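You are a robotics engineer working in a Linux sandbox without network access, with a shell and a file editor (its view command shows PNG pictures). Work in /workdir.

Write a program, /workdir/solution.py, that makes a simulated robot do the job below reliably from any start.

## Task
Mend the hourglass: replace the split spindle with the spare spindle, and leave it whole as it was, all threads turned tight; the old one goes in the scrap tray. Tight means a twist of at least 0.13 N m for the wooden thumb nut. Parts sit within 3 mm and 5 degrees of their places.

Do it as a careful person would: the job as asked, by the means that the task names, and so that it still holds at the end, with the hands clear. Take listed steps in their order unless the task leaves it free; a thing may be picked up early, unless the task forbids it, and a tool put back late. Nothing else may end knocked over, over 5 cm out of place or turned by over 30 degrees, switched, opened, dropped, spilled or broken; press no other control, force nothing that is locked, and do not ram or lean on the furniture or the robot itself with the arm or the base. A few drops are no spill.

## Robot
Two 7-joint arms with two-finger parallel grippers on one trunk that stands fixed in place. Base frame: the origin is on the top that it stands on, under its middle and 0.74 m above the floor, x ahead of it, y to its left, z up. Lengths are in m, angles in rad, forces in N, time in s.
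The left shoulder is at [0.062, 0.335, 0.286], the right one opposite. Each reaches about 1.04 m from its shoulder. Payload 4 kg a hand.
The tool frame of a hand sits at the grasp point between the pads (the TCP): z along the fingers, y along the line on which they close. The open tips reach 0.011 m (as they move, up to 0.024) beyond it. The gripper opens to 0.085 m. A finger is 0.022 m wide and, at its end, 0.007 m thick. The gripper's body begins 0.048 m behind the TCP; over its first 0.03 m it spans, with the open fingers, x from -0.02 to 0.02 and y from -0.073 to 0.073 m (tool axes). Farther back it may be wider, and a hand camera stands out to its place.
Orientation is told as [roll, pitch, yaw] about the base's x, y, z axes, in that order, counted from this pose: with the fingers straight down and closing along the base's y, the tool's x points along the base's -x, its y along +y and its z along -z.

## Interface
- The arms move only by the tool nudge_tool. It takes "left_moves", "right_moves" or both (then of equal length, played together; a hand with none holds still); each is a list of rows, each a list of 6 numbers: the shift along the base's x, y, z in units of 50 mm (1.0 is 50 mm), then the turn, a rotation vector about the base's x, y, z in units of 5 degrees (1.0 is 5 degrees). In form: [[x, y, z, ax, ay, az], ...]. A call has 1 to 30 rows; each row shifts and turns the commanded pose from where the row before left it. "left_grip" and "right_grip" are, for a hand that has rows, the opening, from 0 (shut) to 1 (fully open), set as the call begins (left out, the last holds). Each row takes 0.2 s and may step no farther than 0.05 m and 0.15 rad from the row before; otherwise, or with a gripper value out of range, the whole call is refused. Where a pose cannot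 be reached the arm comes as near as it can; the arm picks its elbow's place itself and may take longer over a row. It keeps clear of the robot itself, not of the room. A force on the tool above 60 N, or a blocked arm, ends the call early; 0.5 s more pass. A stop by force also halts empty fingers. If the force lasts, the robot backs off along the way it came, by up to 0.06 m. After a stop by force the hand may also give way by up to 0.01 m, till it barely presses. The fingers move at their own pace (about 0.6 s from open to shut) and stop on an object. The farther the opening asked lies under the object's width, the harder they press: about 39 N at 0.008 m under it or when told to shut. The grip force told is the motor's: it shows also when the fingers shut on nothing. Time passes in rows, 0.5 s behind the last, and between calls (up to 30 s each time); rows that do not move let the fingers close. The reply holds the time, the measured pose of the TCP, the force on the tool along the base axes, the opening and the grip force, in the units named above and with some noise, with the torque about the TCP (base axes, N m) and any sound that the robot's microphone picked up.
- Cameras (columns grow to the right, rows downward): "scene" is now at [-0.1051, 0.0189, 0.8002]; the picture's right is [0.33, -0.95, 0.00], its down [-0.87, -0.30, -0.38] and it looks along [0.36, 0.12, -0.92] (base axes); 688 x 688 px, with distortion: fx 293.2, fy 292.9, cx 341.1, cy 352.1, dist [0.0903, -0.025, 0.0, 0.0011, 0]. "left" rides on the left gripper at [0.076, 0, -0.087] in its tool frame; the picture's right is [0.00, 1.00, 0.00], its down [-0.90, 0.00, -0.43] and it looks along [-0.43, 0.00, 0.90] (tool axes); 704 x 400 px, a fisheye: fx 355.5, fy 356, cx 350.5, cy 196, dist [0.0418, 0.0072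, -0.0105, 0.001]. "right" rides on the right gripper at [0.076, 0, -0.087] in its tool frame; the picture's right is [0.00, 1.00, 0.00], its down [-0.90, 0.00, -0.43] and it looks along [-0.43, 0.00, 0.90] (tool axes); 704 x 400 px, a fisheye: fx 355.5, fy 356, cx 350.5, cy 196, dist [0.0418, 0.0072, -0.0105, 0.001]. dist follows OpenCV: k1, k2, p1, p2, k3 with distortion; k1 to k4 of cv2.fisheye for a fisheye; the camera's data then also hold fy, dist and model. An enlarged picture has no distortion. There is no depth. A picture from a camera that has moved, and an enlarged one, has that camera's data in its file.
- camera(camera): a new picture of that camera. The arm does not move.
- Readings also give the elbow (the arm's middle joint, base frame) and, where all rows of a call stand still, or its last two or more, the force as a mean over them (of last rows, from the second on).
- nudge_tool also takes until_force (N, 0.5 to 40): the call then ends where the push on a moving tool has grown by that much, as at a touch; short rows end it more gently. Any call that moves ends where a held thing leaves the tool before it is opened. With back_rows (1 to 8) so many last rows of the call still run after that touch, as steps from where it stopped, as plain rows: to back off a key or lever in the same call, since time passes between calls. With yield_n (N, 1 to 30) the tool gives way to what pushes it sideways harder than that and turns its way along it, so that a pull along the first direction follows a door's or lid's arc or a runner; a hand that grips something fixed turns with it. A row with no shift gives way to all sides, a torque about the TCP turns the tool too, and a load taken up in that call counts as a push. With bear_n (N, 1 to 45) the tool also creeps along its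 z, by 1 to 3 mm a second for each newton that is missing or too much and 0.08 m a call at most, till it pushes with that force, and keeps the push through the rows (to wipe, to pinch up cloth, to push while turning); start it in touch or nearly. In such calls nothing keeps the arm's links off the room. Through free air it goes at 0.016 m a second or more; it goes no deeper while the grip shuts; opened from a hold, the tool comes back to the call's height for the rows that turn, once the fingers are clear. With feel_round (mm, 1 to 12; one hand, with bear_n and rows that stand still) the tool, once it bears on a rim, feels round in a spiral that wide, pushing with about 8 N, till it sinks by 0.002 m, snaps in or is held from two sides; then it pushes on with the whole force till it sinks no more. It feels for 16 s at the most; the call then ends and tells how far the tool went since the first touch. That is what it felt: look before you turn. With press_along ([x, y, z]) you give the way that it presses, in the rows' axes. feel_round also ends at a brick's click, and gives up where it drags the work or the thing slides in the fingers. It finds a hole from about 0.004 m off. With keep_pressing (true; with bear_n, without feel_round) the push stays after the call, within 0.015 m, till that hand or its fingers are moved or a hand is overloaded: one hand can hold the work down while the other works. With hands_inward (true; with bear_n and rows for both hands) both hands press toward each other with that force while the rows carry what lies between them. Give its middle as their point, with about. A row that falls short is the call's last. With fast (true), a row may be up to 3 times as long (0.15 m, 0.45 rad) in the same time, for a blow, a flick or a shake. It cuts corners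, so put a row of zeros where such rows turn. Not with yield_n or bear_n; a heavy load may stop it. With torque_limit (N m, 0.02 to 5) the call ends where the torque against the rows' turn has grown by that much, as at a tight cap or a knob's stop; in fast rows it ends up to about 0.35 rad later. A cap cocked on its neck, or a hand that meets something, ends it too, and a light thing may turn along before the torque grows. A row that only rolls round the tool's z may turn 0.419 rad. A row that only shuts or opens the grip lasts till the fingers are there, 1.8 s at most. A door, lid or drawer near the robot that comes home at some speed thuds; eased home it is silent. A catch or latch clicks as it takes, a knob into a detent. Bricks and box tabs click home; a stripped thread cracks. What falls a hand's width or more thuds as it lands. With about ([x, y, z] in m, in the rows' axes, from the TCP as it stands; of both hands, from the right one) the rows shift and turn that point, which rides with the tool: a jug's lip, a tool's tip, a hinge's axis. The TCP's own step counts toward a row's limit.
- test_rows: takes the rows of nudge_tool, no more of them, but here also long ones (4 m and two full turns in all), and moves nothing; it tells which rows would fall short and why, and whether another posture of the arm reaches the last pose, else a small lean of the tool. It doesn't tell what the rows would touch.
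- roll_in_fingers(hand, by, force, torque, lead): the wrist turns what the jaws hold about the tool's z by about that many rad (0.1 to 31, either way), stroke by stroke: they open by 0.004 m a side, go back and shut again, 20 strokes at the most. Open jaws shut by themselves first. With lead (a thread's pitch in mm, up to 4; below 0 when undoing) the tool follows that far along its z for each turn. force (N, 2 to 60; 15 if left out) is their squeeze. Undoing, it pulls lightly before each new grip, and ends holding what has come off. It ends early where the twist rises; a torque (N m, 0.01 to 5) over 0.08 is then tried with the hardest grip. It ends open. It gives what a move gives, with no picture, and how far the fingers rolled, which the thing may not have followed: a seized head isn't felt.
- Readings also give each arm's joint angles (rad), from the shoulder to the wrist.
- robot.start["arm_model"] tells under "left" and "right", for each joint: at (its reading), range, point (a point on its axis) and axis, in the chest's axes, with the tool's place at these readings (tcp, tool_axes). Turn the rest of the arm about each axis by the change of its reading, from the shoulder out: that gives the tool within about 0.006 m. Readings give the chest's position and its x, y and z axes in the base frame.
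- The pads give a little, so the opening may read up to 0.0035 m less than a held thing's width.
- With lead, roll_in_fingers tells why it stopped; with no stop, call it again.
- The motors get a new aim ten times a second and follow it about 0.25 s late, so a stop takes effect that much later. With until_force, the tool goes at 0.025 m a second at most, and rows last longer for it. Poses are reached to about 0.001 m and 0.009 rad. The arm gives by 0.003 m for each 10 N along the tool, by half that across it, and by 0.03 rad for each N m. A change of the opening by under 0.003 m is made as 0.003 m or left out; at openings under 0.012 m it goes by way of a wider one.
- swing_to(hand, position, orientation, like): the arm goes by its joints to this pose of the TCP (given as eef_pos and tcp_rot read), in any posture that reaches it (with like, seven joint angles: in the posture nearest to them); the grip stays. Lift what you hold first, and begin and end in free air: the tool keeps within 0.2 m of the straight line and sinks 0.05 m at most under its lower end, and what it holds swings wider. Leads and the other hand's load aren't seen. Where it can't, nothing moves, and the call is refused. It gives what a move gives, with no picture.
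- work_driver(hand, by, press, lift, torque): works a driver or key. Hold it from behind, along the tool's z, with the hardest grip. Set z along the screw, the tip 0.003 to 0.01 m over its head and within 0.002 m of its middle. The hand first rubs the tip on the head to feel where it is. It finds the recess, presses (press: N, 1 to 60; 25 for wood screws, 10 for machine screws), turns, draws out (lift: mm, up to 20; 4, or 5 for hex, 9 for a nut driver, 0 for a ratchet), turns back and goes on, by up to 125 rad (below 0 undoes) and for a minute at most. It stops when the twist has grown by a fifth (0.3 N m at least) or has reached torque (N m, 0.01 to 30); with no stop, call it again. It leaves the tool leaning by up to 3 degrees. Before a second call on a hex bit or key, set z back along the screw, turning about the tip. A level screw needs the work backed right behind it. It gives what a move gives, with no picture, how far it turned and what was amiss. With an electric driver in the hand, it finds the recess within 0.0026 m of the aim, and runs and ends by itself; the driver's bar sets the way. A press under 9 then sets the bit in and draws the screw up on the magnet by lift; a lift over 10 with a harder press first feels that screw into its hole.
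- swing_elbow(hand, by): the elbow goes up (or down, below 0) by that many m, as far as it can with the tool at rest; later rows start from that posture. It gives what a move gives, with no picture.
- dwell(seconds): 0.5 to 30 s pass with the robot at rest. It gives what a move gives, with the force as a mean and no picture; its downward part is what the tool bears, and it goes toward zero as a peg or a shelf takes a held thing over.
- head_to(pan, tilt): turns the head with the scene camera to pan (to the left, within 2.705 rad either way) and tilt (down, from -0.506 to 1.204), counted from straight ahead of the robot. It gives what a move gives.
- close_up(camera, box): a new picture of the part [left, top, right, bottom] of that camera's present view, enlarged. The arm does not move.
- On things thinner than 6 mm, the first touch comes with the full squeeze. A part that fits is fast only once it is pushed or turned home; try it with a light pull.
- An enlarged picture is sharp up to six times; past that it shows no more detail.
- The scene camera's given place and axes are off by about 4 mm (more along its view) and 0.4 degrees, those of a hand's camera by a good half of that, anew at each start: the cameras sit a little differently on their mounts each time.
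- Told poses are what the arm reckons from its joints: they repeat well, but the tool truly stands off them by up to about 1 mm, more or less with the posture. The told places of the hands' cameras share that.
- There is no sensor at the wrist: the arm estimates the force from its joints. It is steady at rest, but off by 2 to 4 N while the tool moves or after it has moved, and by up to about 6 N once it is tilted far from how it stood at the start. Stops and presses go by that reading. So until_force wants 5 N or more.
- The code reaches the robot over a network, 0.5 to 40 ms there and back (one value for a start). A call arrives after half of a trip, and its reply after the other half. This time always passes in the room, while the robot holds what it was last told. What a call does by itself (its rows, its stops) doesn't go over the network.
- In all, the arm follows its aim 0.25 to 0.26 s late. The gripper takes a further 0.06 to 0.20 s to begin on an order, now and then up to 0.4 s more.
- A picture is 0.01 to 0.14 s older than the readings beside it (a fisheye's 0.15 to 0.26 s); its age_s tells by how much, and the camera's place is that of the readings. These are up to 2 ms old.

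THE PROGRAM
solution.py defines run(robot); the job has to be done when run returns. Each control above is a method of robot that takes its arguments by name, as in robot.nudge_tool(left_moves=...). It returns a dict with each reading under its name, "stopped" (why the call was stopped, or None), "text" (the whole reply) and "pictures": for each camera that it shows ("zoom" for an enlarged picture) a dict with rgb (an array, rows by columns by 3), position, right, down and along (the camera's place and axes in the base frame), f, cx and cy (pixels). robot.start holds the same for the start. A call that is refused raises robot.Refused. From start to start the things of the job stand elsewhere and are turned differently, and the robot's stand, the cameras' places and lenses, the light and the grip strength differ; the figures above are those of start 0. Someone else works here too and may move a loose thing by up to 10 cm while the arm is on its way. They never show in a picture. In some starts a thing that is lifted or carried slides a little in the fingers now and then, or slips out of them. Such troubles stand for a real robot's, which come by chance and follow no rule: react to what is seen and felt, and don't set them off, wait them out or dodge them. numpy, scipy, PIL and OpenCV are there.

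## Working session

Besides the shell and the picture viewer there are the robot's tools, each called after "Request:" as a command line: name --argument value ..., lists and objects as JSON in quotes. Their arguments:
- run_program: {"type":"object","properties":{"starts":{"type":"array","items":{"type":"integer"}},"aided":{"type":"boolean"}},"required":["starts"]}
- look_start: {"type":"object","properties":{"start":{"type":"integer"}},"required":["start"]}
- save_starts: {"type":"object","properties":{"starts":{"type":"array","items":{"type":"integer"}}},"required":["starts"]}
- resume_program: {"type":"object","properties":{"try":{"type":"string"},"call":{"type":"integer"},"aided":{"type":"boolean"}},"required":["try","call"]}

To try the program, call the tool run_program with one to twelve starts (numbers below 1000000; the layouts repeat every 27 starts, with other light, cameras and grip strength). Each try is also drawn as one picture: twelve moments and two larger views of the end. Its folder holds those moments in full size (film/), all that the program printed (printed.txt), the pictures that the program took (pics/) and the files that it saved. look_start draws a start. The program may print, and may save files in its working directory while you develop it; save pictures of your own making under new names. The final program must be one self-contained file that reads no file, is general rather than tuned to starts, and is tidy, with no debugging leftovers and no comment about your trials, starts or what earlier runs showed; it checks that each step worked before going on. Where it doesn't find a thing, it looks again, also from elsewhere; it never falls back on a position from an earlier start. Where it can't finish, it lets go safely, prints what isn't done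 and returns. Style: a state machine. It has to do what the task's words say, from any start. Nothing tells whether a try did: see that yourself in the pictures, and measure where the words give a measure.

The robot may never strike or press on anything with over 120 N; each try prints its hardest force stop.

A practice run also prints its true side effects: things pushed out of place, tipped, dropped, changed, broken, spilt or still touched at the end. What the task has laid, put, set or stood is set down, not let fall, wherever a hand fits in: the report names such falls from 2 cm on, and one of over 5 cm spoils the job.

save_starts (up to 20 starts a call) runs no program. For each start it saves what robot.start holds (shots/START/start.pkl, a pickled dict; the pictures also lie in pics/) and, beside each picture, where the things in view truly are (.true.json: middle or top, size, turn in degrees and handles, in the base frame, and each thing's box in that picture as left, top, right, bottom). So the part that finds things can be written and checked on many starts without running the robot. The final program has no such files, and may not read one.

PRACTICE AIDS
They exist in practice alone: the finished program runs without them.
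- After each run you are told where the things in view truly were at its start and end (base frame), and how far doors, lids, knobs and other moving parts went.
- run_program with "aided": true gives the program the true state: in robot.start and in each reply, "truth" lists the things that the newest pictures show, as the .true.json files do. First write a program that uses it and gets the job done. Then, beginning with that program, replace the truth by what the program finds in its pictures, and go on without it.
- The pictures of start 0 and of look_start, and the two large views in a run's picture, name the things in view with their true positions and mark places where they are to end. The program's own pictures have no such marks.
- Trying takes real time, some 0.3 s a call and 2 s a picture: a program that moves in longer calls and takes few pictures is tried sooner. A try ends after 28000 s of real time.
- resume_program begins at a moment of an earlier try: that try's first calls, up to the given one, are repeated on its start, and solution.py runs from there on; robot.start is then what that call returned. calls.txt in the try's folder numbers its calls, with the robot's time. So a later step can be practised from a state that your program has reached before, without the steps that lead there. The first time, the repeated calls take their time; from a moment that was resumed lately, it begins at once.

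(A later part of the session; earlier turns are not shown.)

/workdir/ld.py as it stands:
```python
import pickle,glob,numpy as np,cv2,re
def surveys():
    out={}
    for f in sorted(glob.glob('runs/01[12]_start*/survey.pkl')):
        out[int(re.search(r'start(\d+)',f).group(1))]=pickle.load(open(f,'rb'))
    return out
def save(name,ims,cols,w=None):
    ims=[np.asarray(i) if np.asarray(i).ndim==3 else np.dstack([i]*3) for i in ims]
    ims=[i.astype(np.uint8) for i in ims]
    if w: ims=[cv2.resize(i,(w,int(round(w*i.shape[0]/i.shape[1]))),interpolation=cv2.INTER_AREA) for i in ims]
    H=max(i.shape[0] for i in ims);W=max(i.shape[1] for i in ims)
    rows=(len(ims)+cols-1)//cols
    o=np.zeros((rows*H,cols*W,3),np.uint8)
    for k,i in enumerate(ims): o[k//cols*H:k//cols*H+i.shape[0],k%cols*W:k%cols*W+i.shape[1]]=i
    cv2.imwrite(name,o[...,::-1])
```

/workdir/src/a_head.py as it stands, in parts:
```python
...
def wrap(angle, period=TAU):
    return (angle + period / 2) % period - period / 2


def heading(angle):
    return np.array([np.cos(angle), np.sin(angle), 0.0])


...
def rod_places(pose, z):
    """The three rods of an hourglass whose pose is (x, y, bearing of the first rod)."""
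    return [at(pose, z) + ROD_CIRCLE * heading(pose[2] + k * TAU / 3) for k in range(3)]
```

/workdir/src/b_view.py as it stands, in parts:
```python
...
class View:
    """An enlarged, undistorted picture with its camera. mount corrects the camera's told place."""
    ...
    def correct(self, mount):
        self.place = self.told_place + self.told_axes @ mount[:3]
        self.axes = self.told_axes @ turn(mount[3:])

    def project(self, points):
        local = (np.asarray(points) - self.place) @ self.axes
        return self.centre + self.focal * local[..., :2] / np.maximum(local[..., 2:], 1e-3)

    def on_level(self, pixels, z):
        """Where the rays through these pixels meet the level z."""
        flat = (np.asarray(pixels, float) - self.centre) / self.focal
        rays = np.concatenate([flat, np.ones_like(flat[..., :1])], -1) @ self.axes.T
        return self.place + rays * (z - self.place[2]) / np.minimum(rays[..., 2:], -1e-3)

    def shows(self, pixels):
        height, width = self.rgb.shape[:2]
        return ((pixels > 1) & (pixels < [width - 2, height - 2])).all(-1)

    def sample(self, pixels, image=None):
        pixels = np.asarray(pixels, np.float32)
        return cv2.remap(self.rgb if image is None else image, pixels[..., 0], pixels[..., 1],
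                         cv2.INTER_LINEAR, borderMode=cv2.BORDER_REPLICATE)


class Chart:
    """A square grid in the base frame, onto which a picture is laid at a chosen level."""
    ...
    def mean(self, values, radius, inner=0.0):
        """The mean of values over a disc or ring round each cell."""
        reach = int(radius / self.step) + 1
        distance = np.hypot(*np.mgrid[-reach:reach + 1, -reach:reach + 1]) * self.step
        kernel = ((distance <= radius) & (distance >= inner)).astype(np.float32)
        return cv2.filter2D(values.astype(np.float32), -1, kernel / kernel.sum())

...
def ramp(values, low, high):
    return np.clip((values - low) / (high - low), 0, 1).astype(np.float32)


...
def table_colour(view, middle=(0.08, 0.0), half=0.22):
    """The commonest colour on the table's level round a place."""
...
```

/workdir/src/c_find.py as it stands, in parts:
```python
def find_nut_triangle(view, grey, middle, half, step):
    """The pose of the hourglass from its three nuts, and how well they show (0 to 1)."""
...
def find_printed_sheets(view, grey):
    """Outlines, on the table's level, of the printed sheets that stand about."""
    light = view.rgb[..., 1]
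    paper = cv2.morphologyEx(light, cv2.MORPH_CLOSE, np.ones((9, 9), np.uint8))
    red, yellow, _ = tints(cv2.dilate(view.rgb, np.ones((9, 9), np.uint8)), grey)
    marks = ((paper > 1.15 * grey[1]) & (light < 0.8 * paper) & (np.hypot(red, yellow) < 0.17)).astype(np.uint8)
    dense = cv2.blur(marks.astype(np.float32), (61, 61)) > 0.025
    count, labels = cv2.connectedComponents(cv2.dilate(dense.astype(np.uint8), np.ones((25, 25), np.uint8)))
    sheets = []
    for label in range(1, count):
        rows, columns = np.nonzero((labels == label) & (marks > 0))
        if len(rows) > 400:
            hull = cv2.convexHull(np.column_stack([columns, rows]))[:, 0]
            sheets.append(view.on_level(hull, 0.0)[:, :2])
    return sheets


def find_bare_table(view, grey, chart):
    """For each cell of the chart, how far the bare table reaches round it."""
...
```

View /workdir/pics/a.png

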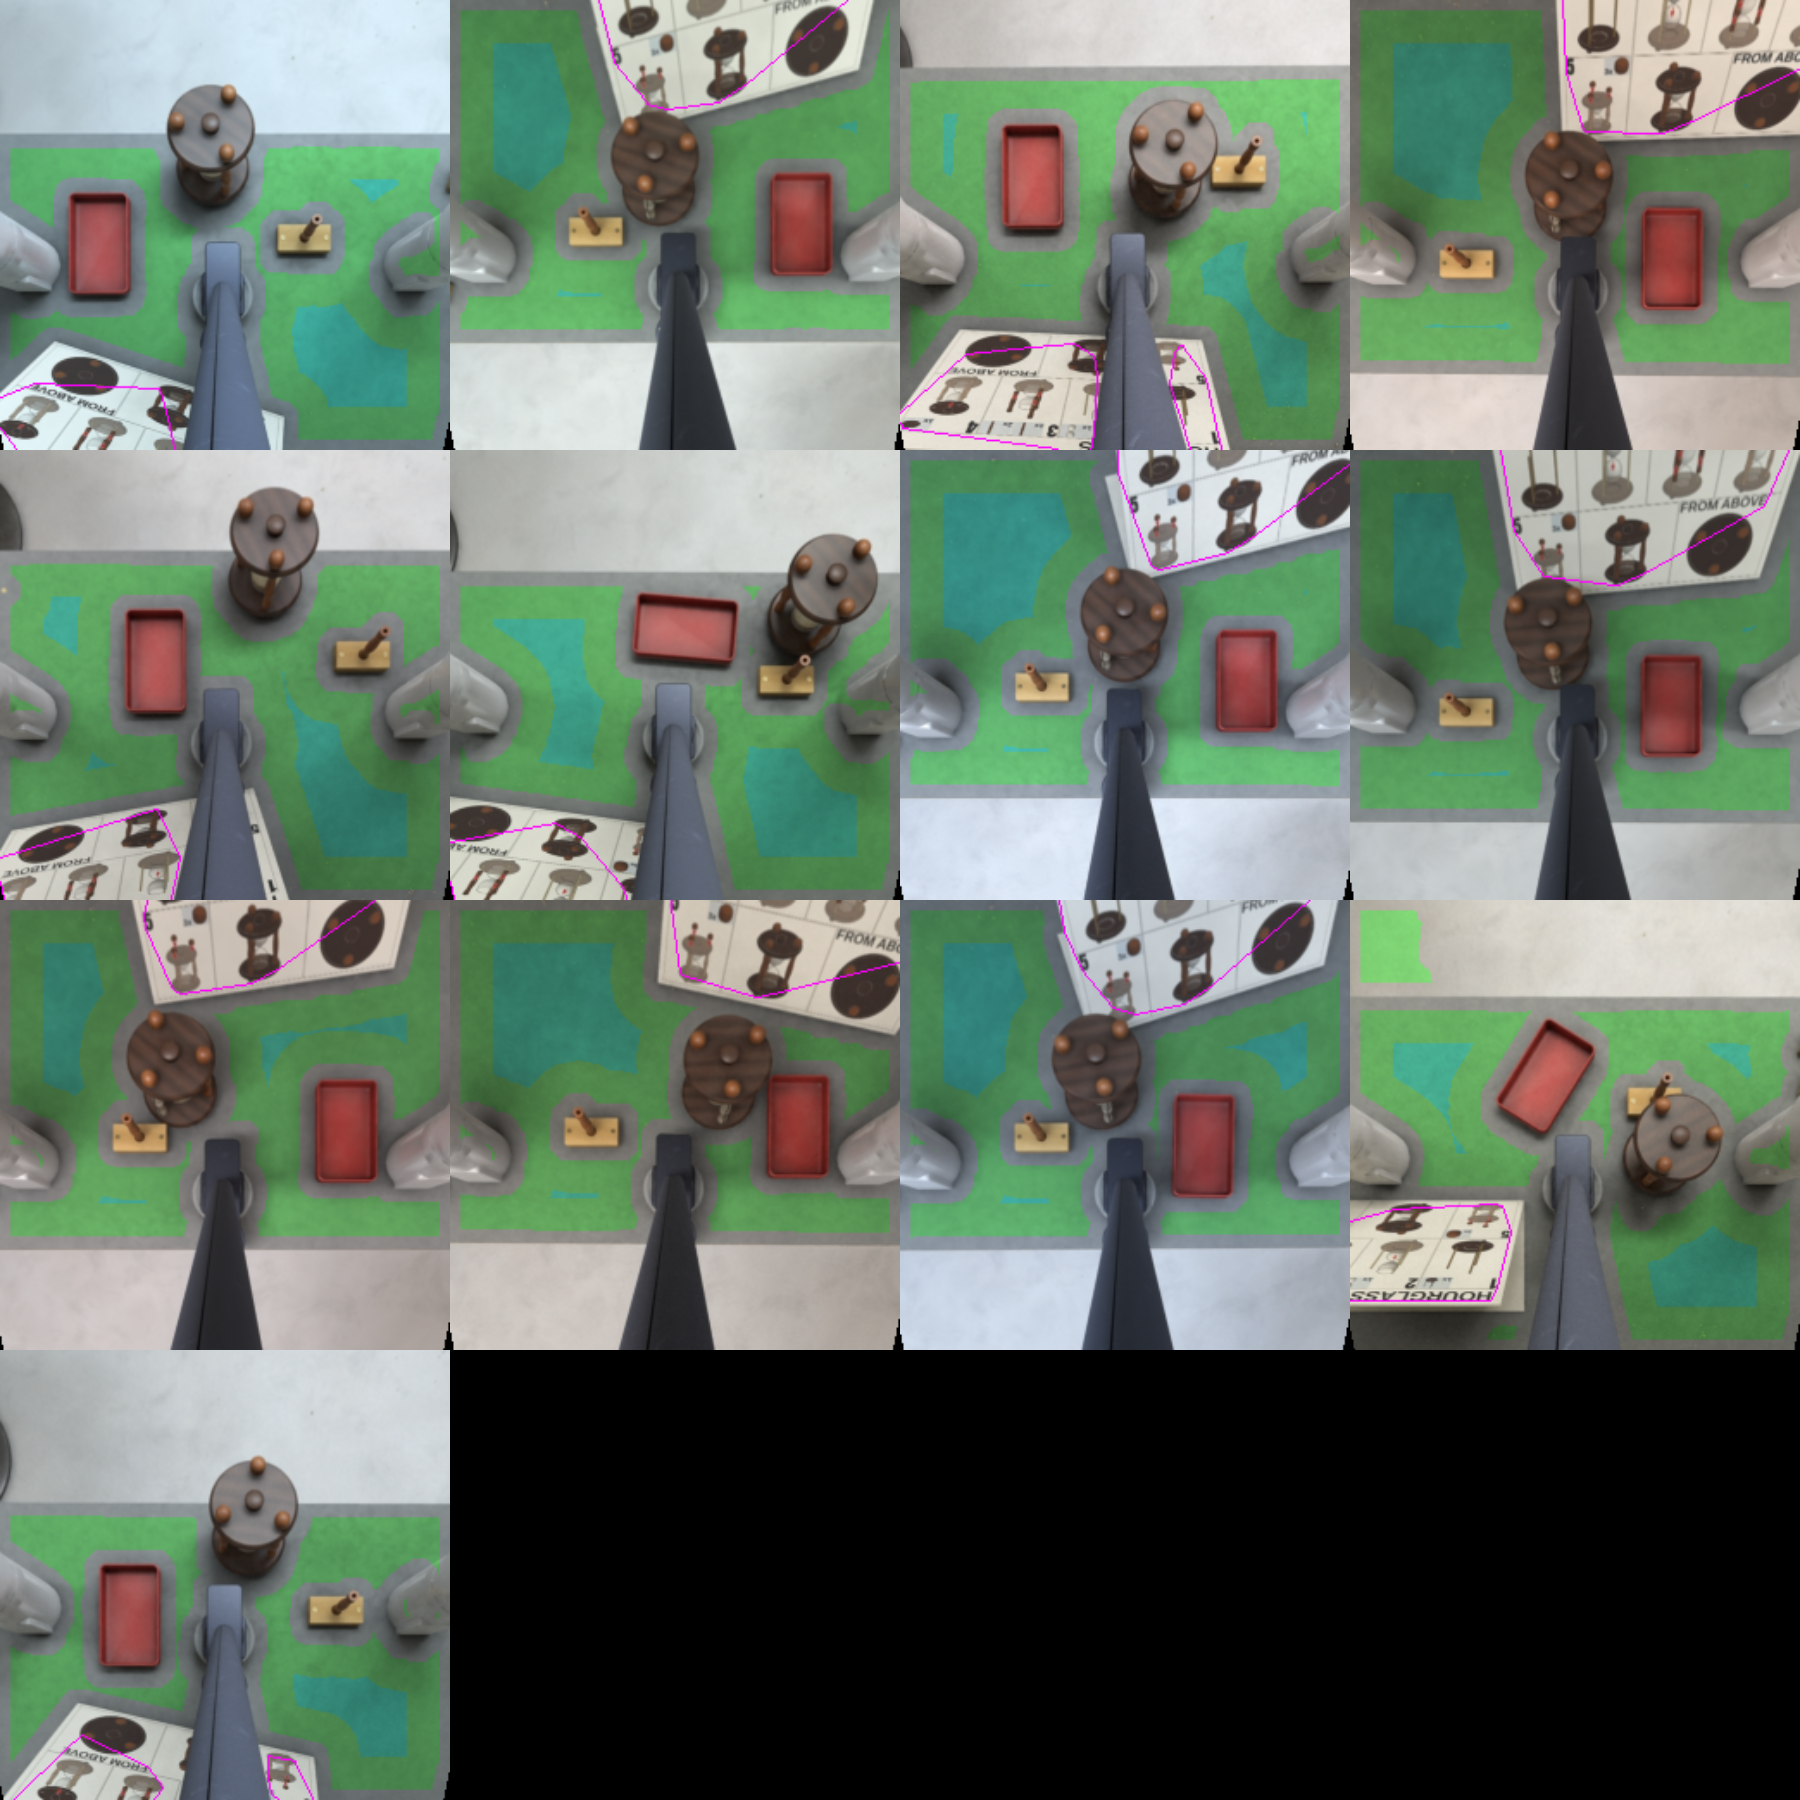

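```bash
cd /workdir; python3 - <<'E'
s=open('src/c_find.py').read()
old=s[s.index("        if len(rows) > 400:"):s.index("    return sheets")]
new='''        if len(rows) > 300:
            printed = np.zeros_like(marks)
            cv2.fillConvexPoly(printed, cv2.convexHull(np.column_stack([columns, rows])), 1)
            near = cv2.distanceTransform(1 - printed, cv2.DIST_L2, 3) < 60
            _, patches = cv2.connectedComponents((near & (light > 1.15 * grey[1])).astype(np.uint8))
            same_sheet = np.setdiff1d(patches[printed > 0], [0])
            rows, columns = np.nonzero(np.isin(patches, same_sheet) | (printed > 0))
            hull = cv2.convexHull(np.column_stack([columns, rows]))[:, 0]
            sheets.append(view.on_level(hull, 0.0)[:, :2])
'''
open('src/c_find.py','w').write(s.replace(old,new))
E
python3 t1.py >/dev/null; cp pics/a.png pics/b.png
cat > src/d_fit.py <<'E'


# ---------------------------------------------------------------- outlines

def surface(profile):
    """Points all over a turned part that stands on the origin."""
    angles = np.arange(72) * TAU / 72
    return np.array([[radius * np.cos(a), radius * np.sin(a), z] for radius, z in profile for a in angles])


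def outline(view, points, count):
    """Which of a convex part's points lie on its outline in the view, and the outward normals there."""
    angles = np.arange(count) * TAU / count
    normals = np.column_stack([np.cos(angles), np.sin(angles)])
    return np.argmax(view.project(points) @ normals.T, axis=0), normals


def edges_near(view, pixels, normals, reach):
    """The strongest colour edge within reach along each normal: its offset and its strength."""
    offsets = np.arange(-reach - 1, reach + 1.01, 0.5)
    sideways = normals[:, ::-1] * [1, -1]
    colours = np.mean([view.sample(pixels[:, None] + shift * sideways[:, None] + offsets[:, None] * normals[:, None])
                       for shift in (-1.5, 0, 1.5)], axis=0)
    slope = np.linalg.norm(np.gradient(np.sqrt(colours + 10), 0.5, axis=1), axis=2)
    best = 2 + np.argmax((slope * (1 - 0.5 * (offsets / (reach + 1)) ** 2))[:, 2:-2], axis=1)
    before, peak, after = (slope[np.arange(len(best)), best + k] for k in (-1, 0, 1))
    between = np.clip(0.5 * (before - after) / np.minimum(before - 2 * peak + after, -1e-6), -1, 1)
    crest = (peak >= before) & (peak >= after) & view.shows(pixels)
    return offsets[best] + 0.5 * between, ramp(peak, 0.04, 0.2) * crest


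def fit_outlines(sights, guess, spread, reaches=(9, 6, 4, 2.5, 2.5)):
    """Adjusts parameters until the parts' outlines lie on edges in the pictures.

    sights(parameters) lists (view, points of a convex part); spread tells how far each parameter may
    be off. Returns the parameters and, for each part, the share of its outline that lies on an edge.
    """
    guess, spread = np.array(guess, float), np.array(spread, float)
    steps = np.zeros(len(guess))
    for reach in reaches:
        marks = []
        for view, points in sights(guess + steps * spread):
            chosen, normals = outline(view, points, 48)
            pixels = view.project(points[chosen])
            offsets, weights = edges_near(view, pixels, normals, reach)
            marks.append((chosen, normals, (pixels * normals).sum(1) + offsets, weights))

        def misses(steps):
            return [(view.project(points[chosen]) * normals).sum(1) - edge for (view, points), (chosen, normals, edge, _)
                    in zip(sights(guess + steps * spread), marks)]

        weights = np.concatenate([mark[3] for mark in marks])
        steps = least_squares(lambda steps: np.concatenate([np.concatenate(misses(steps)) * weights / 2, steps / 2]),
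                              steps, loss="cauchy", f_scale=0.12 * reach, max_nfev=8, diff_step=None).x
    shares = [np.mean((abs(miss) < 1.5) & (mark[3] > 0.3)) for miss, mark in zip(misses(steps), marks)]
    return guess + steps * spread, np.array(shares)
E
cat > t2.py <<'E'
import glob,time
exec(''.join(open(f).read() for f in sorted(glob.glob('src/[abcd]_*.py'))))
from ld import *
S=surveys()
NS,KS,PS=surface(NUT),surface(KNOB),surface(PLATE)
def parts(p):
    return [NS+r for r in rod_places(p,PLATE_TOP)]+[KS+at(p,PLATE_TOP),PS+at(p,PLATE_TOP)]
def draw(v,parts):
    im=cv2.resize(np.clip(v.rgb,0,255).astype(np.uint8),None,fx=2,fy=2)
    for P in parts:
        c,n=outline(v,P,48)
        for q in v.project(P[c]): cv2.circle(im,(int(q[0]*2+.5),int(q[1]*2+.5)),1,(0,255,0),-1)
    return im
ims=[]
for k,s in S.items():
    t0=time.time()
    b=[t for t in s['views'][-1][3] if t['name']=='hourglass base'][0]
    tp=np.array([*b['centre'][:2],np.radians(b['yaw']-90)])
    V=[View(x[0]) for x in s['views']]
    g=table_colour(V[0],tp[:2],0.2)
    ps=[find_nut_triangle(v,table_colour(v,tp[:2],0.2),tp[:2],0.1,0.001) for v in V]
    p=ps[1][0]
    def sights(x):
        for v in V: v.correct(x[3:])
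        return [(v,P) for v in V for P in parts(x[:3])]
    x,sh=fit_outlines(sights,[*p,0,0,0,0,0,0],[.005,.005,.05,.002,.002,.003,.004,.004,.004],(14,9,6,4,2.5,2.5))
    sights(x)
    print(k,g.round(),[round(float(q[1]),2) for q in ps],'err',np.round((x[:2]-tp[:2])*1000,1),'%.1f'%np.degrees(wrap(x[2]-tp[2],TAU/3)),'mount',np.round(x[3:6]*1000,1),np.round(np.degrees(x[6:]),2),np.round(sh.reshape(4,5).mean(0),2),'%.1fs'%(time.time()-t0))
    if k in(0,31): ims+=[draw(V[i],parts(x[:3]))[200:1250,150:1250] for i in (1,2)]
save('pics/a.png',ims,2,950)
E
python3 t2.py
```

```text
0 [240. 247. 250.] [0.49, 0.42, 0.46, 0.46] err [ 0.7 -0.1] 0.0 mount [ 0.5  0.5 -3.2] [-0.3  -0.   -0.02] [0.35 0.27 0.3  0.26 0.46] 0.6s
28 [104. 107. 104.] [0.6, 0.54, 0.52, 0.47] err [-5.5  1.1] 0.9 mount [-4.1 -1.1 -2.3] [-0.27  1.3   0.03] [0.23 0.27 0.2  0.23 0.24] 0.5s
29 [167. 167. 162.] [0.56, 0.46, 0.56, 0.51] err [-5.8  1.4] 0.9 mount [-1.2  2.5 -3.4] [0.87 0.5  0.03] [0.29 0.23 0.45 0.26 0.4 ] 0.6s
31 [96. 96. 94.] [0.68, 0.61, 0.57, 0.49] err [-4.4 -0. ] -0.1 mount [ 2.4 -0.4  3.4] [ 0.05 -0.88 -0.03] [0.36 0.25 0.23 0.29 0.42] 0.5s
32 [126. 129. 129.] [0.58, 0.53, 0.5, 0.52] err [ 0.8 -0.4] -0.4 mount [-0.8 -4.6  0.9] [-1.08 -0.01  0.01] [0.35 0.47 0.45 0.36 0.62] 0.5s
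33 [213. 221. 220.] [0.56, 0.46, 0.44, 0.52] err [-2.2 -0.7] 0.3 mount [-1.5 -1.1 -3.6] [-0.52  0.8   0.05] [0.28 0.28 0.42 0.29 0.33] 0.5s
34 [ 99. 110. 119.] [0.65, 0.57, 0.51, 0.52] err [0.7 0.1] -0.3 mount [-0.1 -2.4 -0.3] [-0.99  0.52  0.02] [0.44 0.42 0.27 0.36 0.58] 0.5s
35 [ 98. 102. 105.] [0.65, 0.61, 0.57, 0.5] err [-0.5 -0.3] -0.7 mount [ 2.  -1.8  1.6] [-0.59 -0.17 -0.08] [0.38 0.49 0.42 0.31 0.44] 0.6s
37 [106. 112. 115.] [0.61, 0.53, 0.51, 0.46] err [ 0.1 -0.2] -0.3 mount [-0.7 -1.4 -2.9] [-0.57 -0.01 -0.  ] [0.39 0.35 0.4  0.29 0.42] 0.6s
39 [111. 110. 109.] [0.67, 0.6, 0.54, 0.33] err [-0.5  0. ] -0.4 mount [ 1.  -1.   2.2] [-0.04 -0.52 -0.  ] [0.46 0.45 0.39 0.31 0.51] 0.6s
44 [112. 117. 121.] [0.61, 0.56, 0.13, 0.31] err [-0.7 -0.5] 0.8 mount [ 2.2 -0.4 -0.2] [ 0.16  0.04 -0.94] [0.29 0.42 0.49 0.34 0.43] 0.6s
45 [128. 127. 119.] [0.6, 0.35, 0.52, 0.59] err [-0.3 -1.9] 0.4 mount [-0.  -0.1  2.1] [-0.18 -0.41 -0.01] [0.4  0.43 0.38 0.27 0.44] 0.6s
46 [147. 148. 147.] [0.55, 0.49, 0.56, 0.55] err [0.9 0.6] 0.6 mount [-0.1 -2.2  1.3] [-0.51  0.26  0.01] [0.26 0.29 0.39 0.2  0.3 ] 0.7s
```

View /workdir/pics/a.png

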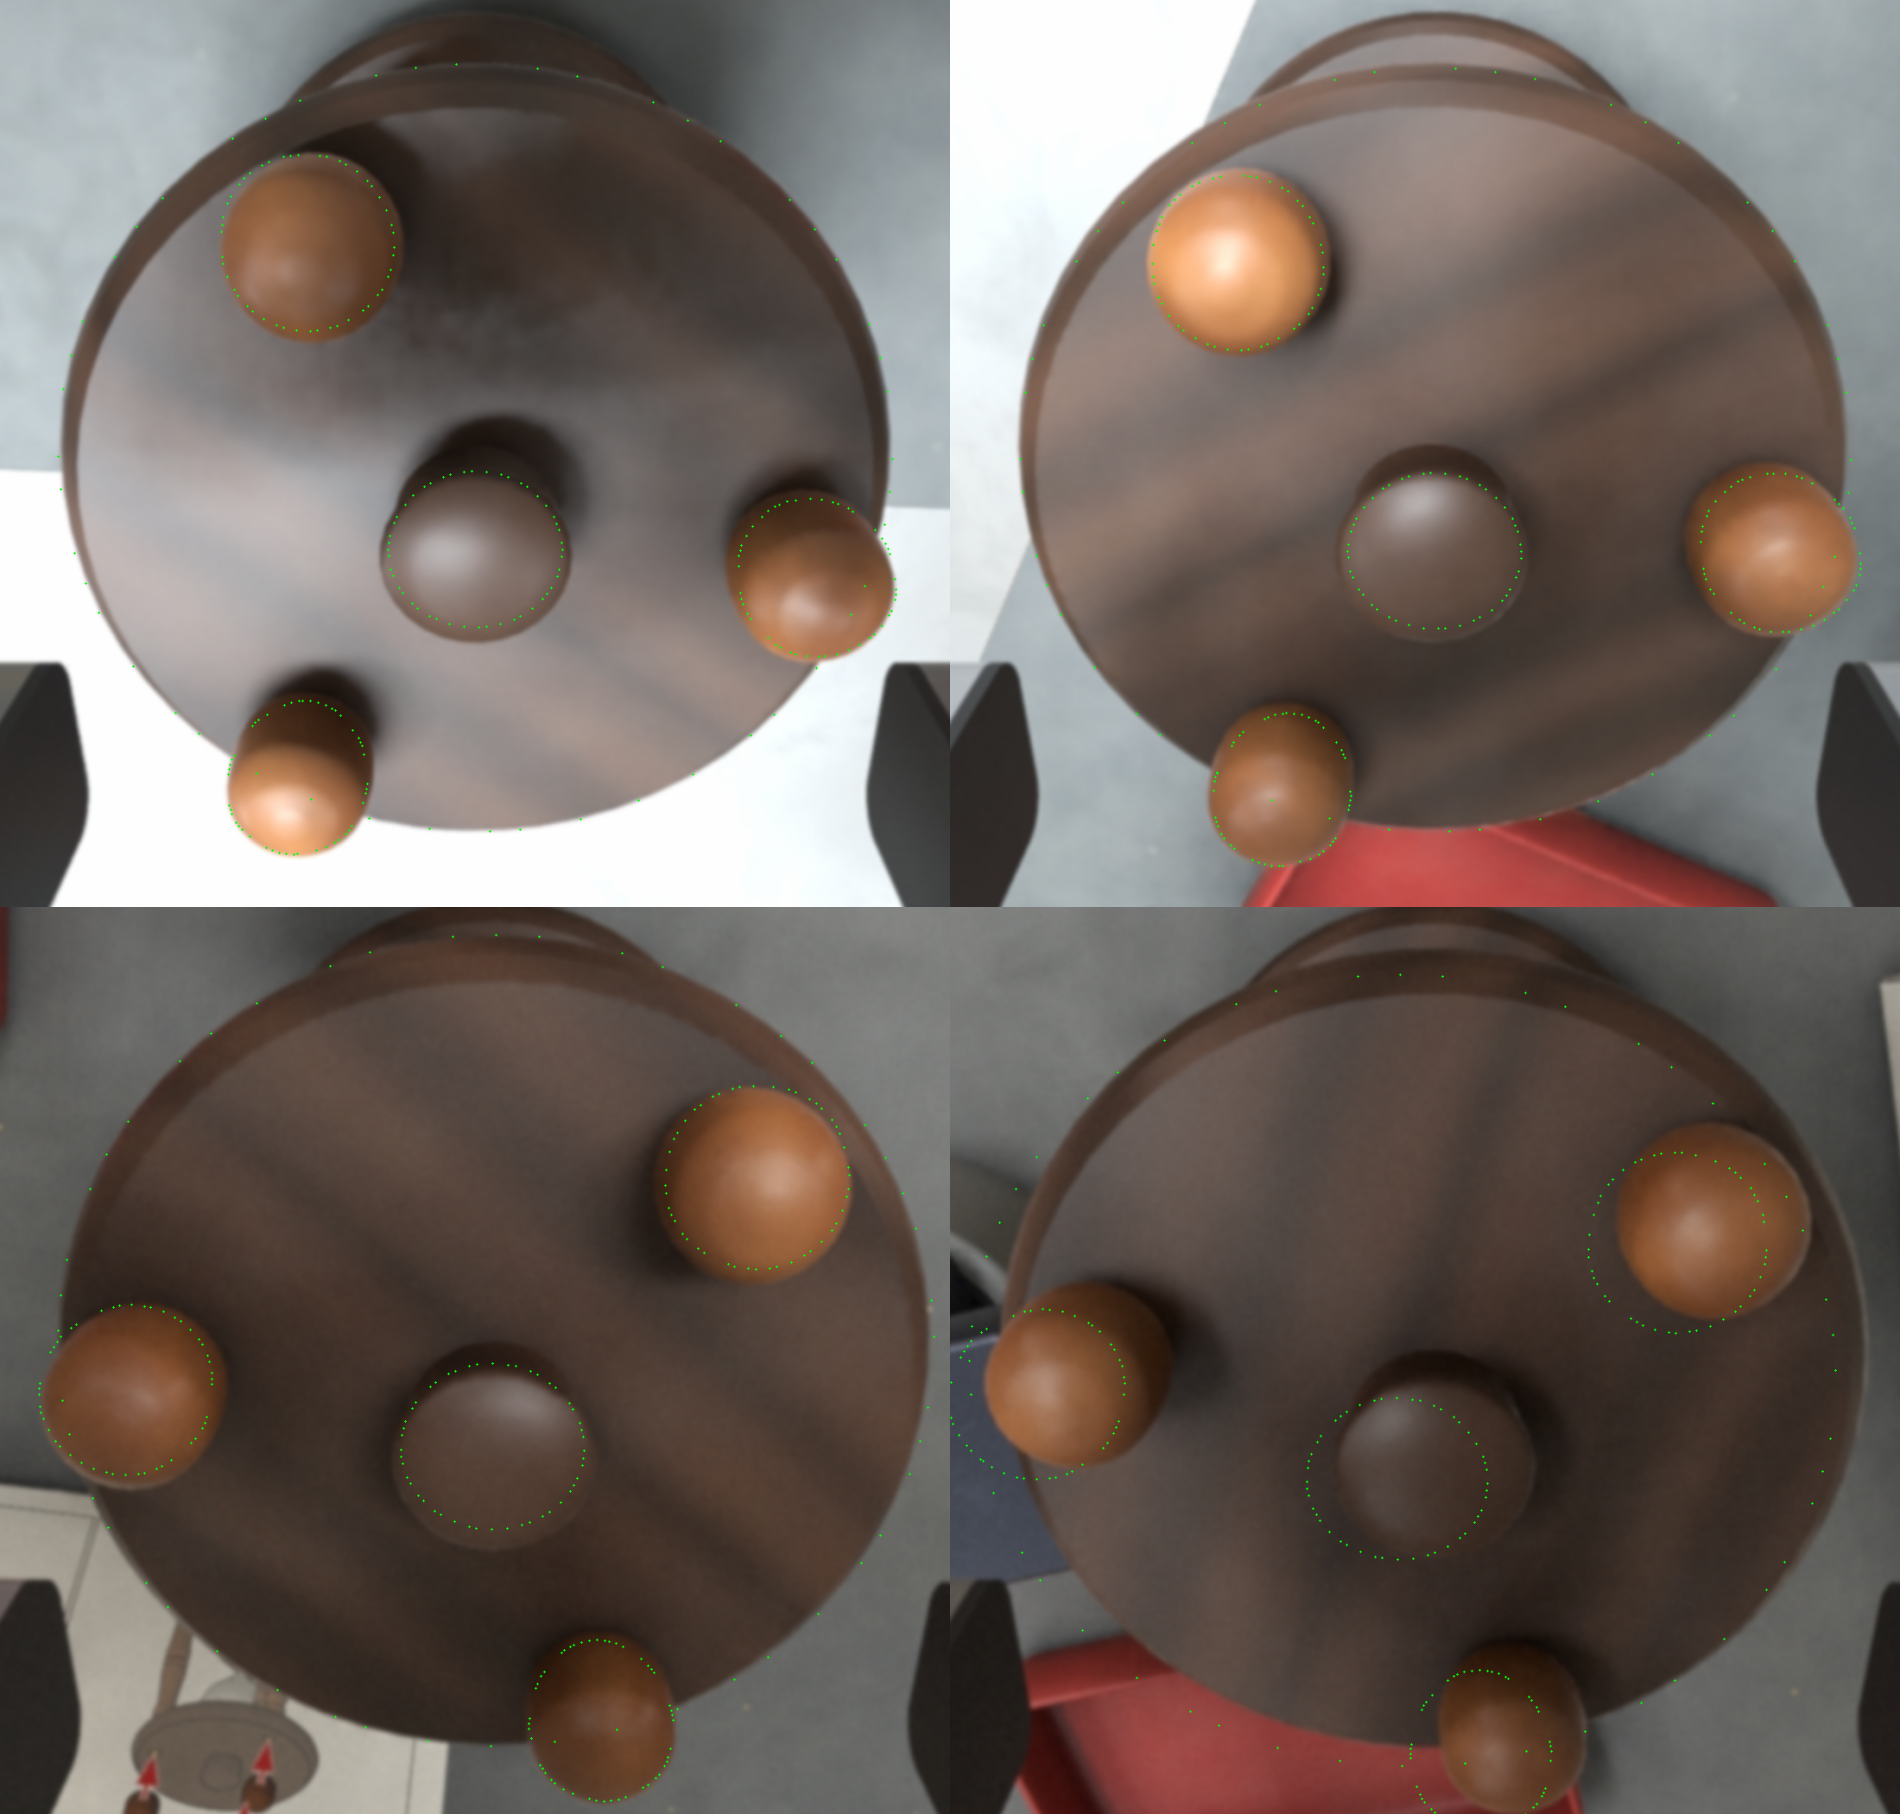

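```bash
cd /workdir; cat > t2.py <<'E'
import glob,time
exec(''.join(open(f).read() for f in sorted(glob.glob('src/[abcd]_*.py'))))
from ld import *
S=surveys()
def draw(v,parts):
    im=cv2.resize(np.clip(v.rgb,0,255).astype(np.uint8),None,fx=2,fy=2)
    for P in parts:
        c,n=outline(v,P,48)
        for q in v.project(P[c]): cv2.circle(im,(int(q[0]*2+.5),int(q[1]*2+.5)),1,(0,255,0),-1)
    return im
NZ=[0,.004,.008,.012,.015,.018,.020,.0215]
KZ=[.006,.009,.012,.014,.0155]
shape=np.array([.009,.0105,.011,.0108,.0098,.0078,.0055,.002, .012,.013,.012,.009,.004, .0615,.0615,.0585,-.011,-.004,.0475,.0585])
def model(sh):
    return surface(list(zip(sh[:8],NZ))),surface(list(zip(sh[8:13],KZ))),surface([(sh[13],sh[16]),(sh[14],sh[17]),(sh[15],0)]),sh[18],surface([(sh[19],0)])
def parts(p,m):
    return [m[0]+at(p,PLATE_TOP)+m[3]*heading(p[2]+k*TAU/3) for k in range(3)]+[m[1]+at(p,PLATE_TOP),m[2]+at(p,PLATE_TOP)]
D={}
SP=np.array([.005,.005,.05,.002,.002,.003,.004,.004,.004])
for k,s in S.items():
    b=[t for t in s['views'][-1][3] if t['name']=='hourglass base'][0]
    tp=np.array([*b['centre'][:2],np.radians(b['yaw']-90)])
    V=[View(x[0]) for x in s['views']]
    z=View(s['zoom']); ch=Chart((0.12,0),0.39,0.003); bare=find_bare_table(z,table_colour(z),ch)
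    c=ch.lay(V[0],0.0)[bare>0.015]; g=np.median(c[c.min(1)>0],axis=0)
    ps=[find_nut_triangle(v,g,tp[:2],0.1,0.001) for v in V]
    p=ps[0][0]
    px=[v.project(rod_places([*q[:2],p[2]+wrap(q[2]-p[2],TAU/3)],NUT_MIDDLE+.002)) for v,(q,_) in zip(V,ps)]
    def f(u):
        x=np.r_[p,np.zeros(6)]+u*SP
        for v in V: v.correct(x[3:])
        return np.r_[np.concatenate([(v.project(rod_places(x,NUT_MIDDLE+.002))-q).ravel()/4 for v,q in zip(V,px)]),u]
    x=np.r_[p,np.zeros(6)]+least_squares(f,np.zeros(9)).x*SP
    print(k,g.round(),[round(float(q[1]),2) for q in ps],np.round((x[:2]-tp[:2])*1000,1))
    D[k]=[V,x,tp]
for it in range(5):
    m=model(shape)
    for k,(V,x,tp) in D.items():
        def sights(x):
            for v in V: v.correct(x[3:])
            return [(v,P) for v in V for P in parts(x[:3],m)]
        x,sh=fit_outlines(sights,x,SP,(6,4,2.5)); sights(x); D[k][1]=x
        if it==4: print(k,'err',np.round((x[:2]-tp[:2])*1000,1),'%.1f'%np.degrees(wrap(x[2]-tp[2],TAU/3)),'mount',np.round(x[3:6]*1000,1),np.round(np.degrees(x[6:]),2),np.round(sh.reshape(4,5).mean(0),2))
    def s2(shape):
        m=model(shape)
        return [(v,P) for V,x,_ in D.values() for v in V for P in parts(x[:3],m)]
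    shape,_=fit_outlines(s2,shape,[.0003]*len(shape),(6,3) if it<2 else (3,))
    print(np.round(shape*1000,2),np.round(np.mean([d[1][3:] for d in D.values()],0)*1000,1))
ims=[]
for k in (0,31):
    V,x,_=D[k]; ims+=[draw(V[i],parts(x[:3],model(shape)))[200:1250,150:1250] for i in (1,2)]
save('pics/a.png',ims,2,850)
E
time python3 t2.py
```

```text
0 [157. 165. 168.] [0.52, 0.41, 0.48, 0.46] [ 1.  -0.1]
28 [100. 103. 100.] [0.59, 0.54, 0.53, 0.46] [-1.7  0.4]
29 [166. 168. 162.] [0.56, 0.47, 0.55, 0.51] [-2.   1.4]
31 [92. 92. 89.] [0.66, 0.6, 0.55, 0.49] [-1.1 -0.1]
32 [128. 131. 131.] [0.57, 0.52, 0.51, 0.54] [ 0.4 -0.9]
33 [112. 116. 115.] [0.54, 0.43, 0.44, 0.49] [0.3 0.5]
34 [ 95. 106. 115.] [0.65, 0.57, 0.51, 0.5] [0.4 0.7]
35 [92. 96. 98.] [0.66, 0.6, 0.54, 0.5] [-0.9 -0.4]
37 [102. 109. 111.] [0.61, 0.54, 0.51, 0.45] [-0.3  0.2]
39 [109. 108. 107.] [0.66, 0.6, 0.54, 0.45] [-1.4  0.4]
44 [111. 115. 120.] [0.61, 0.55, 0.48, 0.43] [-1.4 -0.3]
45 [127. 125. 118.] [0.6, 0.52, 0.56, 0.6] [ 0.2 -2.2]
46 [149. 150. 149.] [0.56, 0.48, 0.57, 0.55] [2.3 0.7]
[  8.46  10.27  10.75  10.81  10.39   8.98   5.5    2.    12.72  12.87
  13.18   9.     4.    61.65  61.59  58.31 -11.    -4.49  46.97  58.5 ] [0.2 3.1 0.2 9.4 1.  0. ]
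[ 8.32 10.37 10.87 10.83 10.48  9.01  5.5   2.   12.86 12.87 13.29  9.
  4.   62.12 61.86 58.31 -8.33 -5.19 46.84 58.5 ] [ 0.2  0.8 -0.2 -0.8  0.9  0. ]
[ 8.3  10.4  10.89 10.83 10.5   8.99  5.5   2.   12.85 12.87 13.3   9.
  4.   62.19 61.88 58.27 -8.27 -5.25 46.83 58.5 ] [ 0.3  1.  -0.2  0.7  0.3 -0.2]
[ 8.29 10.41 10.91 10.83 10.51  8.98  5.5   2.   12.82 12.87 13.29  9.
  4.   62.23 61.9  58.25 -8.12 -5.32 46.83 58.5 ] [ 0.3  1.  -0.2  1.   0.3 -0.3]
0 err [1.1 0. ] 0.0 mount [ 0.5  2.2 -3.5] [ 0.19  0.01 -0.15] [0.83 0.77 0.82 0.68 0.67]
28 err [-1.2 -0.1] -0.3 mount [-1.4  2.9  1.6] [ 0.08  0.04 -0.01] [0.35 0.39 0.45 0.33 0.33]
29 err [-1.7  1.6] 0.6 mount [ 0.5  5.2 -2.4] [0.73 0.28 0.03] [0.67 0.66 0.57 0.66 0.58]
31 err [-1.  -0.7] 0.1 mount [0.4 1.2 4. ] [-0.26 -0.64 -0.01] [0.71 0.7  0.73 0.51 0.62]
32 err [ 0.6 -0.3] -0.3 mount [-0.5 -3.1  0.2] [-0.63 -0.08 -0.03] [0.58 0.78 0.74 0.65 0.59]
33 err [-0.6  0.5] 0.3 mount [ 0.9  1.  -3.3] [-0.33  0.53  0.14] [0.73 0.7  0.74 0.65 0.61]
34 err [0.7 0.2] -0.5 mount [ 0.  -1.2 -0.7] [-0.61  0.52  0.01] [0.66 0.69 0.69 0.54 0.66]
35 err [-0.4 -0.3] -1.0 mount [1.  1.2 1.8] [ 0.24  0.09 -0.02] [0.68 0.62 0.81 0.51 0.61]
37 err [-0.2 -0.3] -0.1 mount [-1.6  0.3 -3.7] [-0.02  0.25 -0.13] [0.6  0.66 0.53 0.49 0.52]
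39 err [-0.5 -0. ] -0.4 mount [0.5 0.2 1.5] [ 0.37 -0.33  0.17] [0.82 0.85 0.68 0.52 0.65]
44 err [-0.7 -0.3] -0.1 mount [ 2.5  1.6 -0.5] [ 0.76 -0.05 -0.2 ] [0.64 0.72 0.52 0.42 0.47]
45 err [-0.3 -1.8] 0.5 mount [0.  1.9 1.3] [ 0.5  -0.41 -0.08] [0.6  0.57 0.76 0.56 0.53]
46 err [1.7 0.7] 0.2 mount [0.5 0.  1. ] [-0.07  0.06  0.04] [0.4  0.55 0.5  0.55 0.4 ]
[ 8.26 10.42 10.91 10.82 10.51  8.96  5.5   2.   12.8  12.87 13.29  9.
  4.   62.25 61.87 58.18 -8.02 -5.25 46.83 58.5 ] [ 0.3  1.  -0.2  1.3  0.3 -0.3]
real	0m22.578s
user	0m26.370s
sys	0m0.492s
```

View /workdir/pics/a.png

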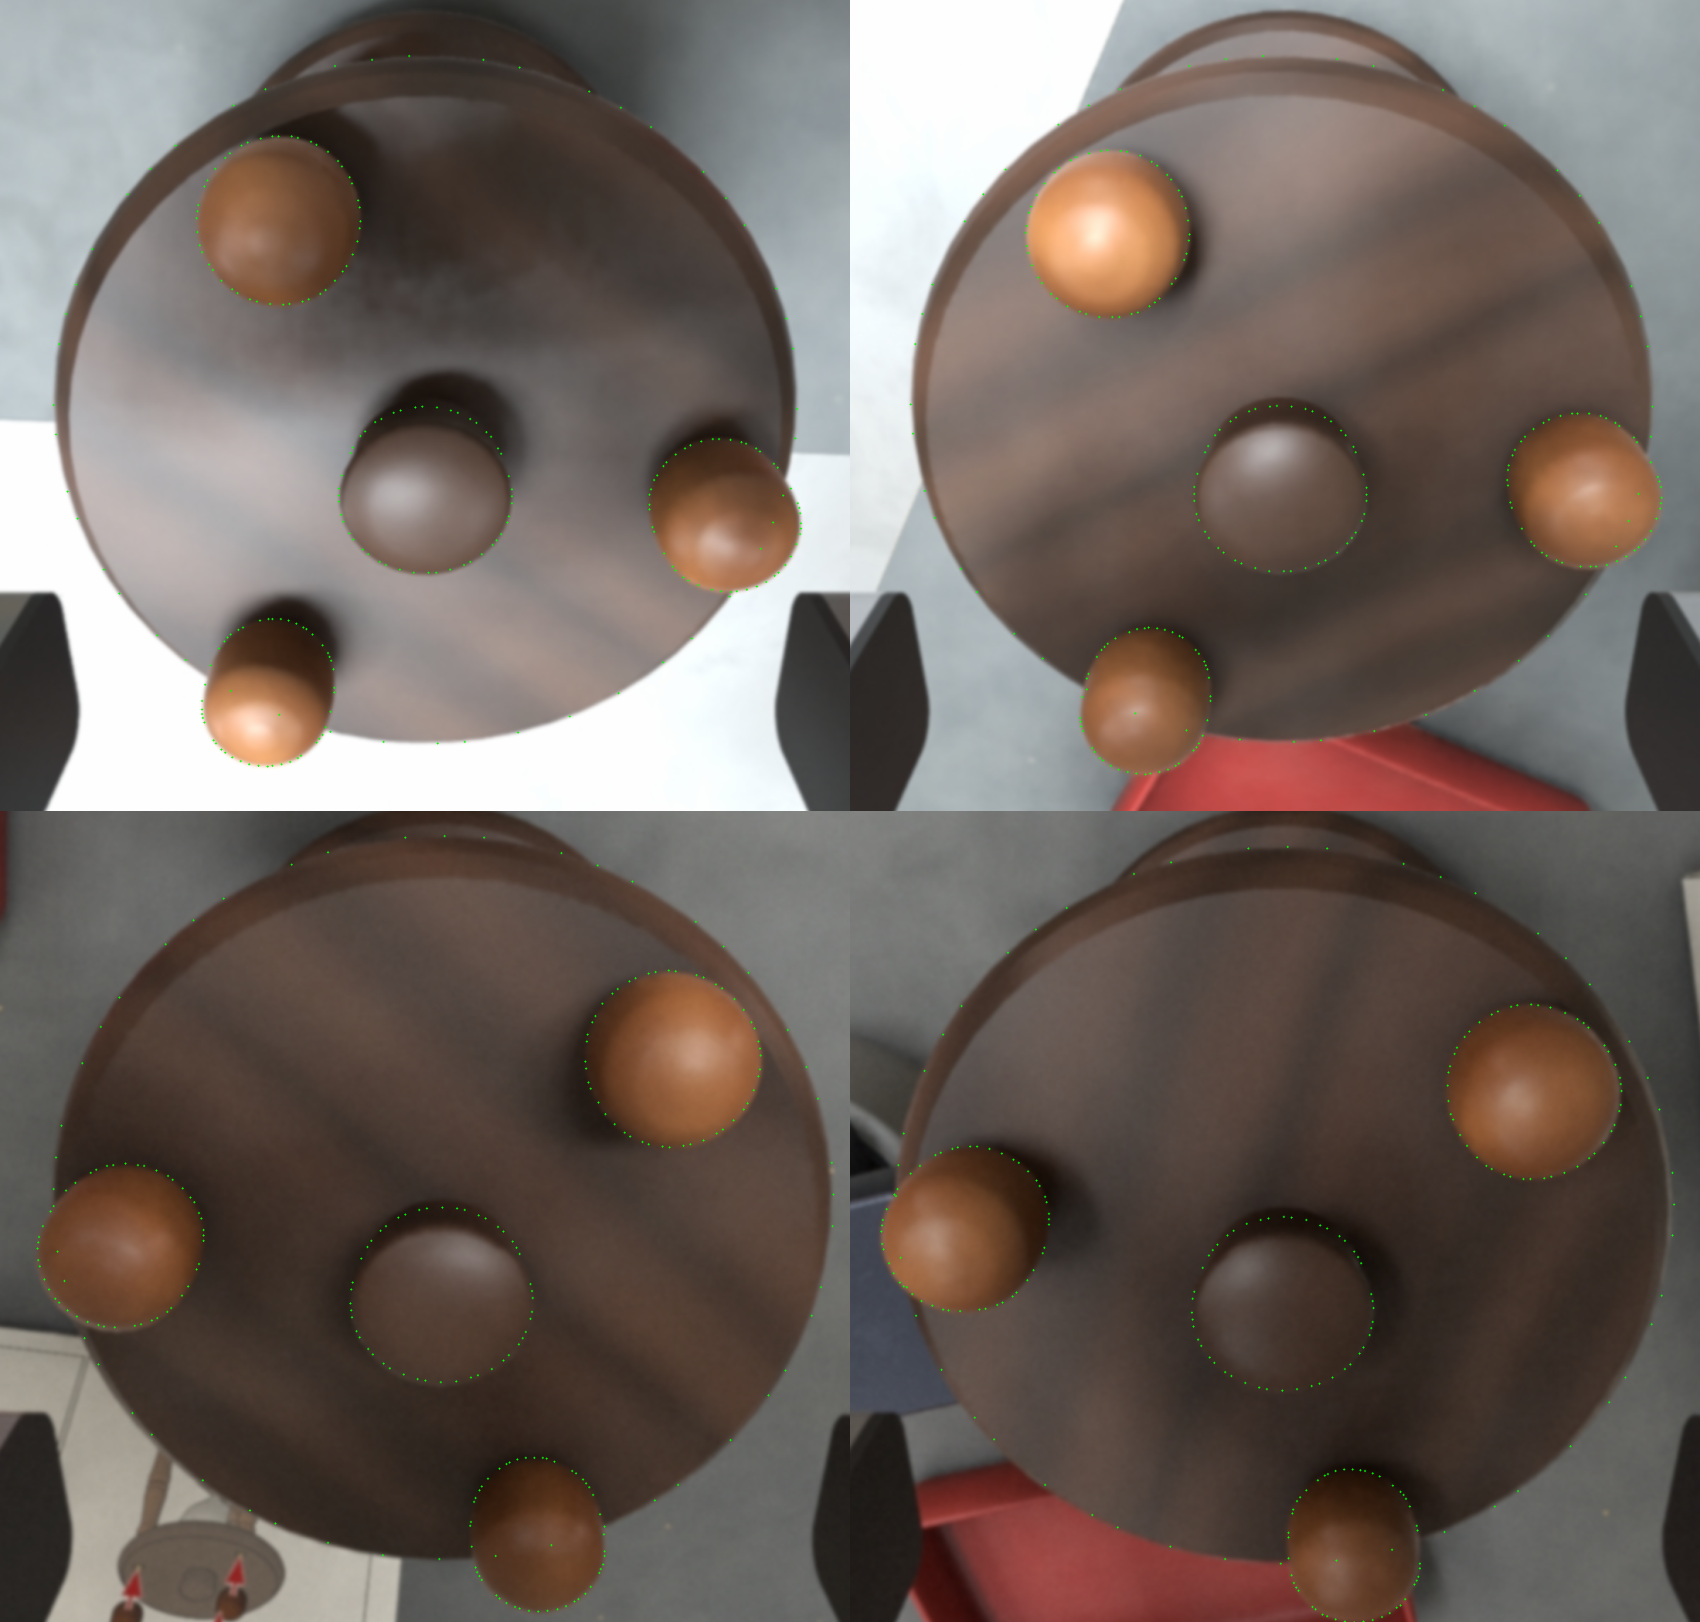

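```bash
cd /workdir
python3 - <<'E'
s=open('t2.py').read()
s=s[:s.index("for it in range(5):")]
s=s.replace("shape=np.array([.009,.0105,.011,.0108,.0098,.0078,.0055,.002, .012,.013,.012,.009,.004, .0615,.0615,.0585,-.011,-.004,.0475,.0585])","shape=np.array([8.3,10.4,10.9,10.85,10.5,9,6.5,2,12.85,12.9,13.3,9,4,62.25,61.9,58.2,-8,-5.25,46.9,58.5])/1000")
s=s.replace("    print(k,g.round()","    0 and print(k,g.round()")
s+='''
m=model(shape)
for k,(V,x,tp) in D.items():
    def sights(x):
        for v in V: v.correct(x[3:])
        return [(v,P) for v in V for P in parts(x[:3],m)]
    for _ in range(2): x,sh=fit_outlines(sights,x,SP,(6,4,2.5))
    sights(x); o=[]
    for v in V:
        y,sh=fit_outlines(lambda y:[(v,P+[0,0,y[3]]) for P in parts(y[:3],m)],[*x[:3],0],[.003,.003,.03,.003],(6,4,2.5))
        o.append(str(np.round((y[[0,1,3]]-[*x[:2],0])*1000,1))+' %.2f'%sh.mean())
    print(k,np.round((x[:2]-tp[:2])*1000,1),*o)
'''
open('t3.py','w').write(s)
E
python3 t3.py
```

```text
0 [1.1 0. ] [-0.1  0.   0.6] 0.82 [ 0.1 -0.  -0.4] 0.82 [-0.  0.  0.] 0.73 [0.1 0.1 0.2] 0.75
28 [-1.3  0. ] [ 0.5 -0.5 -3.4] 0.72 [ 0.4  0.8 -2.2] 0.66 [ 0.3 -1.   0.8] 0.73 [ 0.  -0.   0.2] 0.70
29 [-1.7  1.6] [0.  0.  0.3] 0.85 [ 0.  -0.1 -0.6] 0.82 [-0.2  0.5  0.8] 0.66 [0.2 0.1 0.1] 0.63
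31 [-1.  -0.8] [-0.1  0.2  0.7] 0.69 [0.1 0.  0.3] 0.61 [-0.1  0.1  0.2] 0.75 [ 0.  -0.1 -0.1] 0.72
32 [ 0.6 -0.3] [-0.   0.  -0.3] 0.84 [ 0.5 -0.2 -0. ] 0.79 [-0.3  0.  -0.4] 0.80 [0.2 0.2 0.3] 0.77
33 [-0.7  0.5] [-0.2 -0.1  0.5] 0.83 [ 0.3  0.2 -0.4] 0.84 [-0.  -0.2 -0.2] 0.70 [-0.1  0.1  0.1] 0.70
34 [0.7 0.2] [-0.1 -0.1 -0.6] 0.78 [ 0.4  0.4 -0.9] 0.70 [0.  0.  0.1] 0.75 [ 0.1 -0.   0.3] 0.80
35 [-0.4 -0.3] [ 0.1 -0.1  0.2] 0.78 [ 0.4 -0.6 -0.9] 0.73 [-0.   0.  -0.2] 0.77 [-0.1  0.   0. ] 0.77
37 [ 0.  -0.4] [ 0.3 -0.  -0.3] 0.68 [ 0.4  0.4 -0. ] 0.66 [-0.6 -0.6 -0.3] 0.62 [ 0.2 -0.1  0.2] 0.73
39 [-0.5 -0. ] [0.2 0.2 0.5] 0.77 [-0.   0.1  0.5] 0.75 [-0.2 -0.  -0.2] 0.78 [ 0.1 -0.2  0.1] 0.82
44 [-0.7 -0.3] [ 0.3  0.2 -0.4] 0.77 [ 0.4 -0.7 -0.7] 0.65 [0.2 0.3 0.2] 0.66 [-0.1  0.  -0.1] 0.70
45 [-0.3 -1.8] [-0.1  0.   1.2] 0.85 [ 0.1 -0.2  1.9] 0.76 [-0.1 -0.1 -0. ] 0.76 [-0.1  0.1 -0.1] 0.67
46 [1.9 0.8] [ 0.3 -0.1 -1.3] 0.75 [-0.   0.   0.1] 0.74 [ 0.4 -0.3  2.8] 0.35 [0. 0. 2.] 0.28
```

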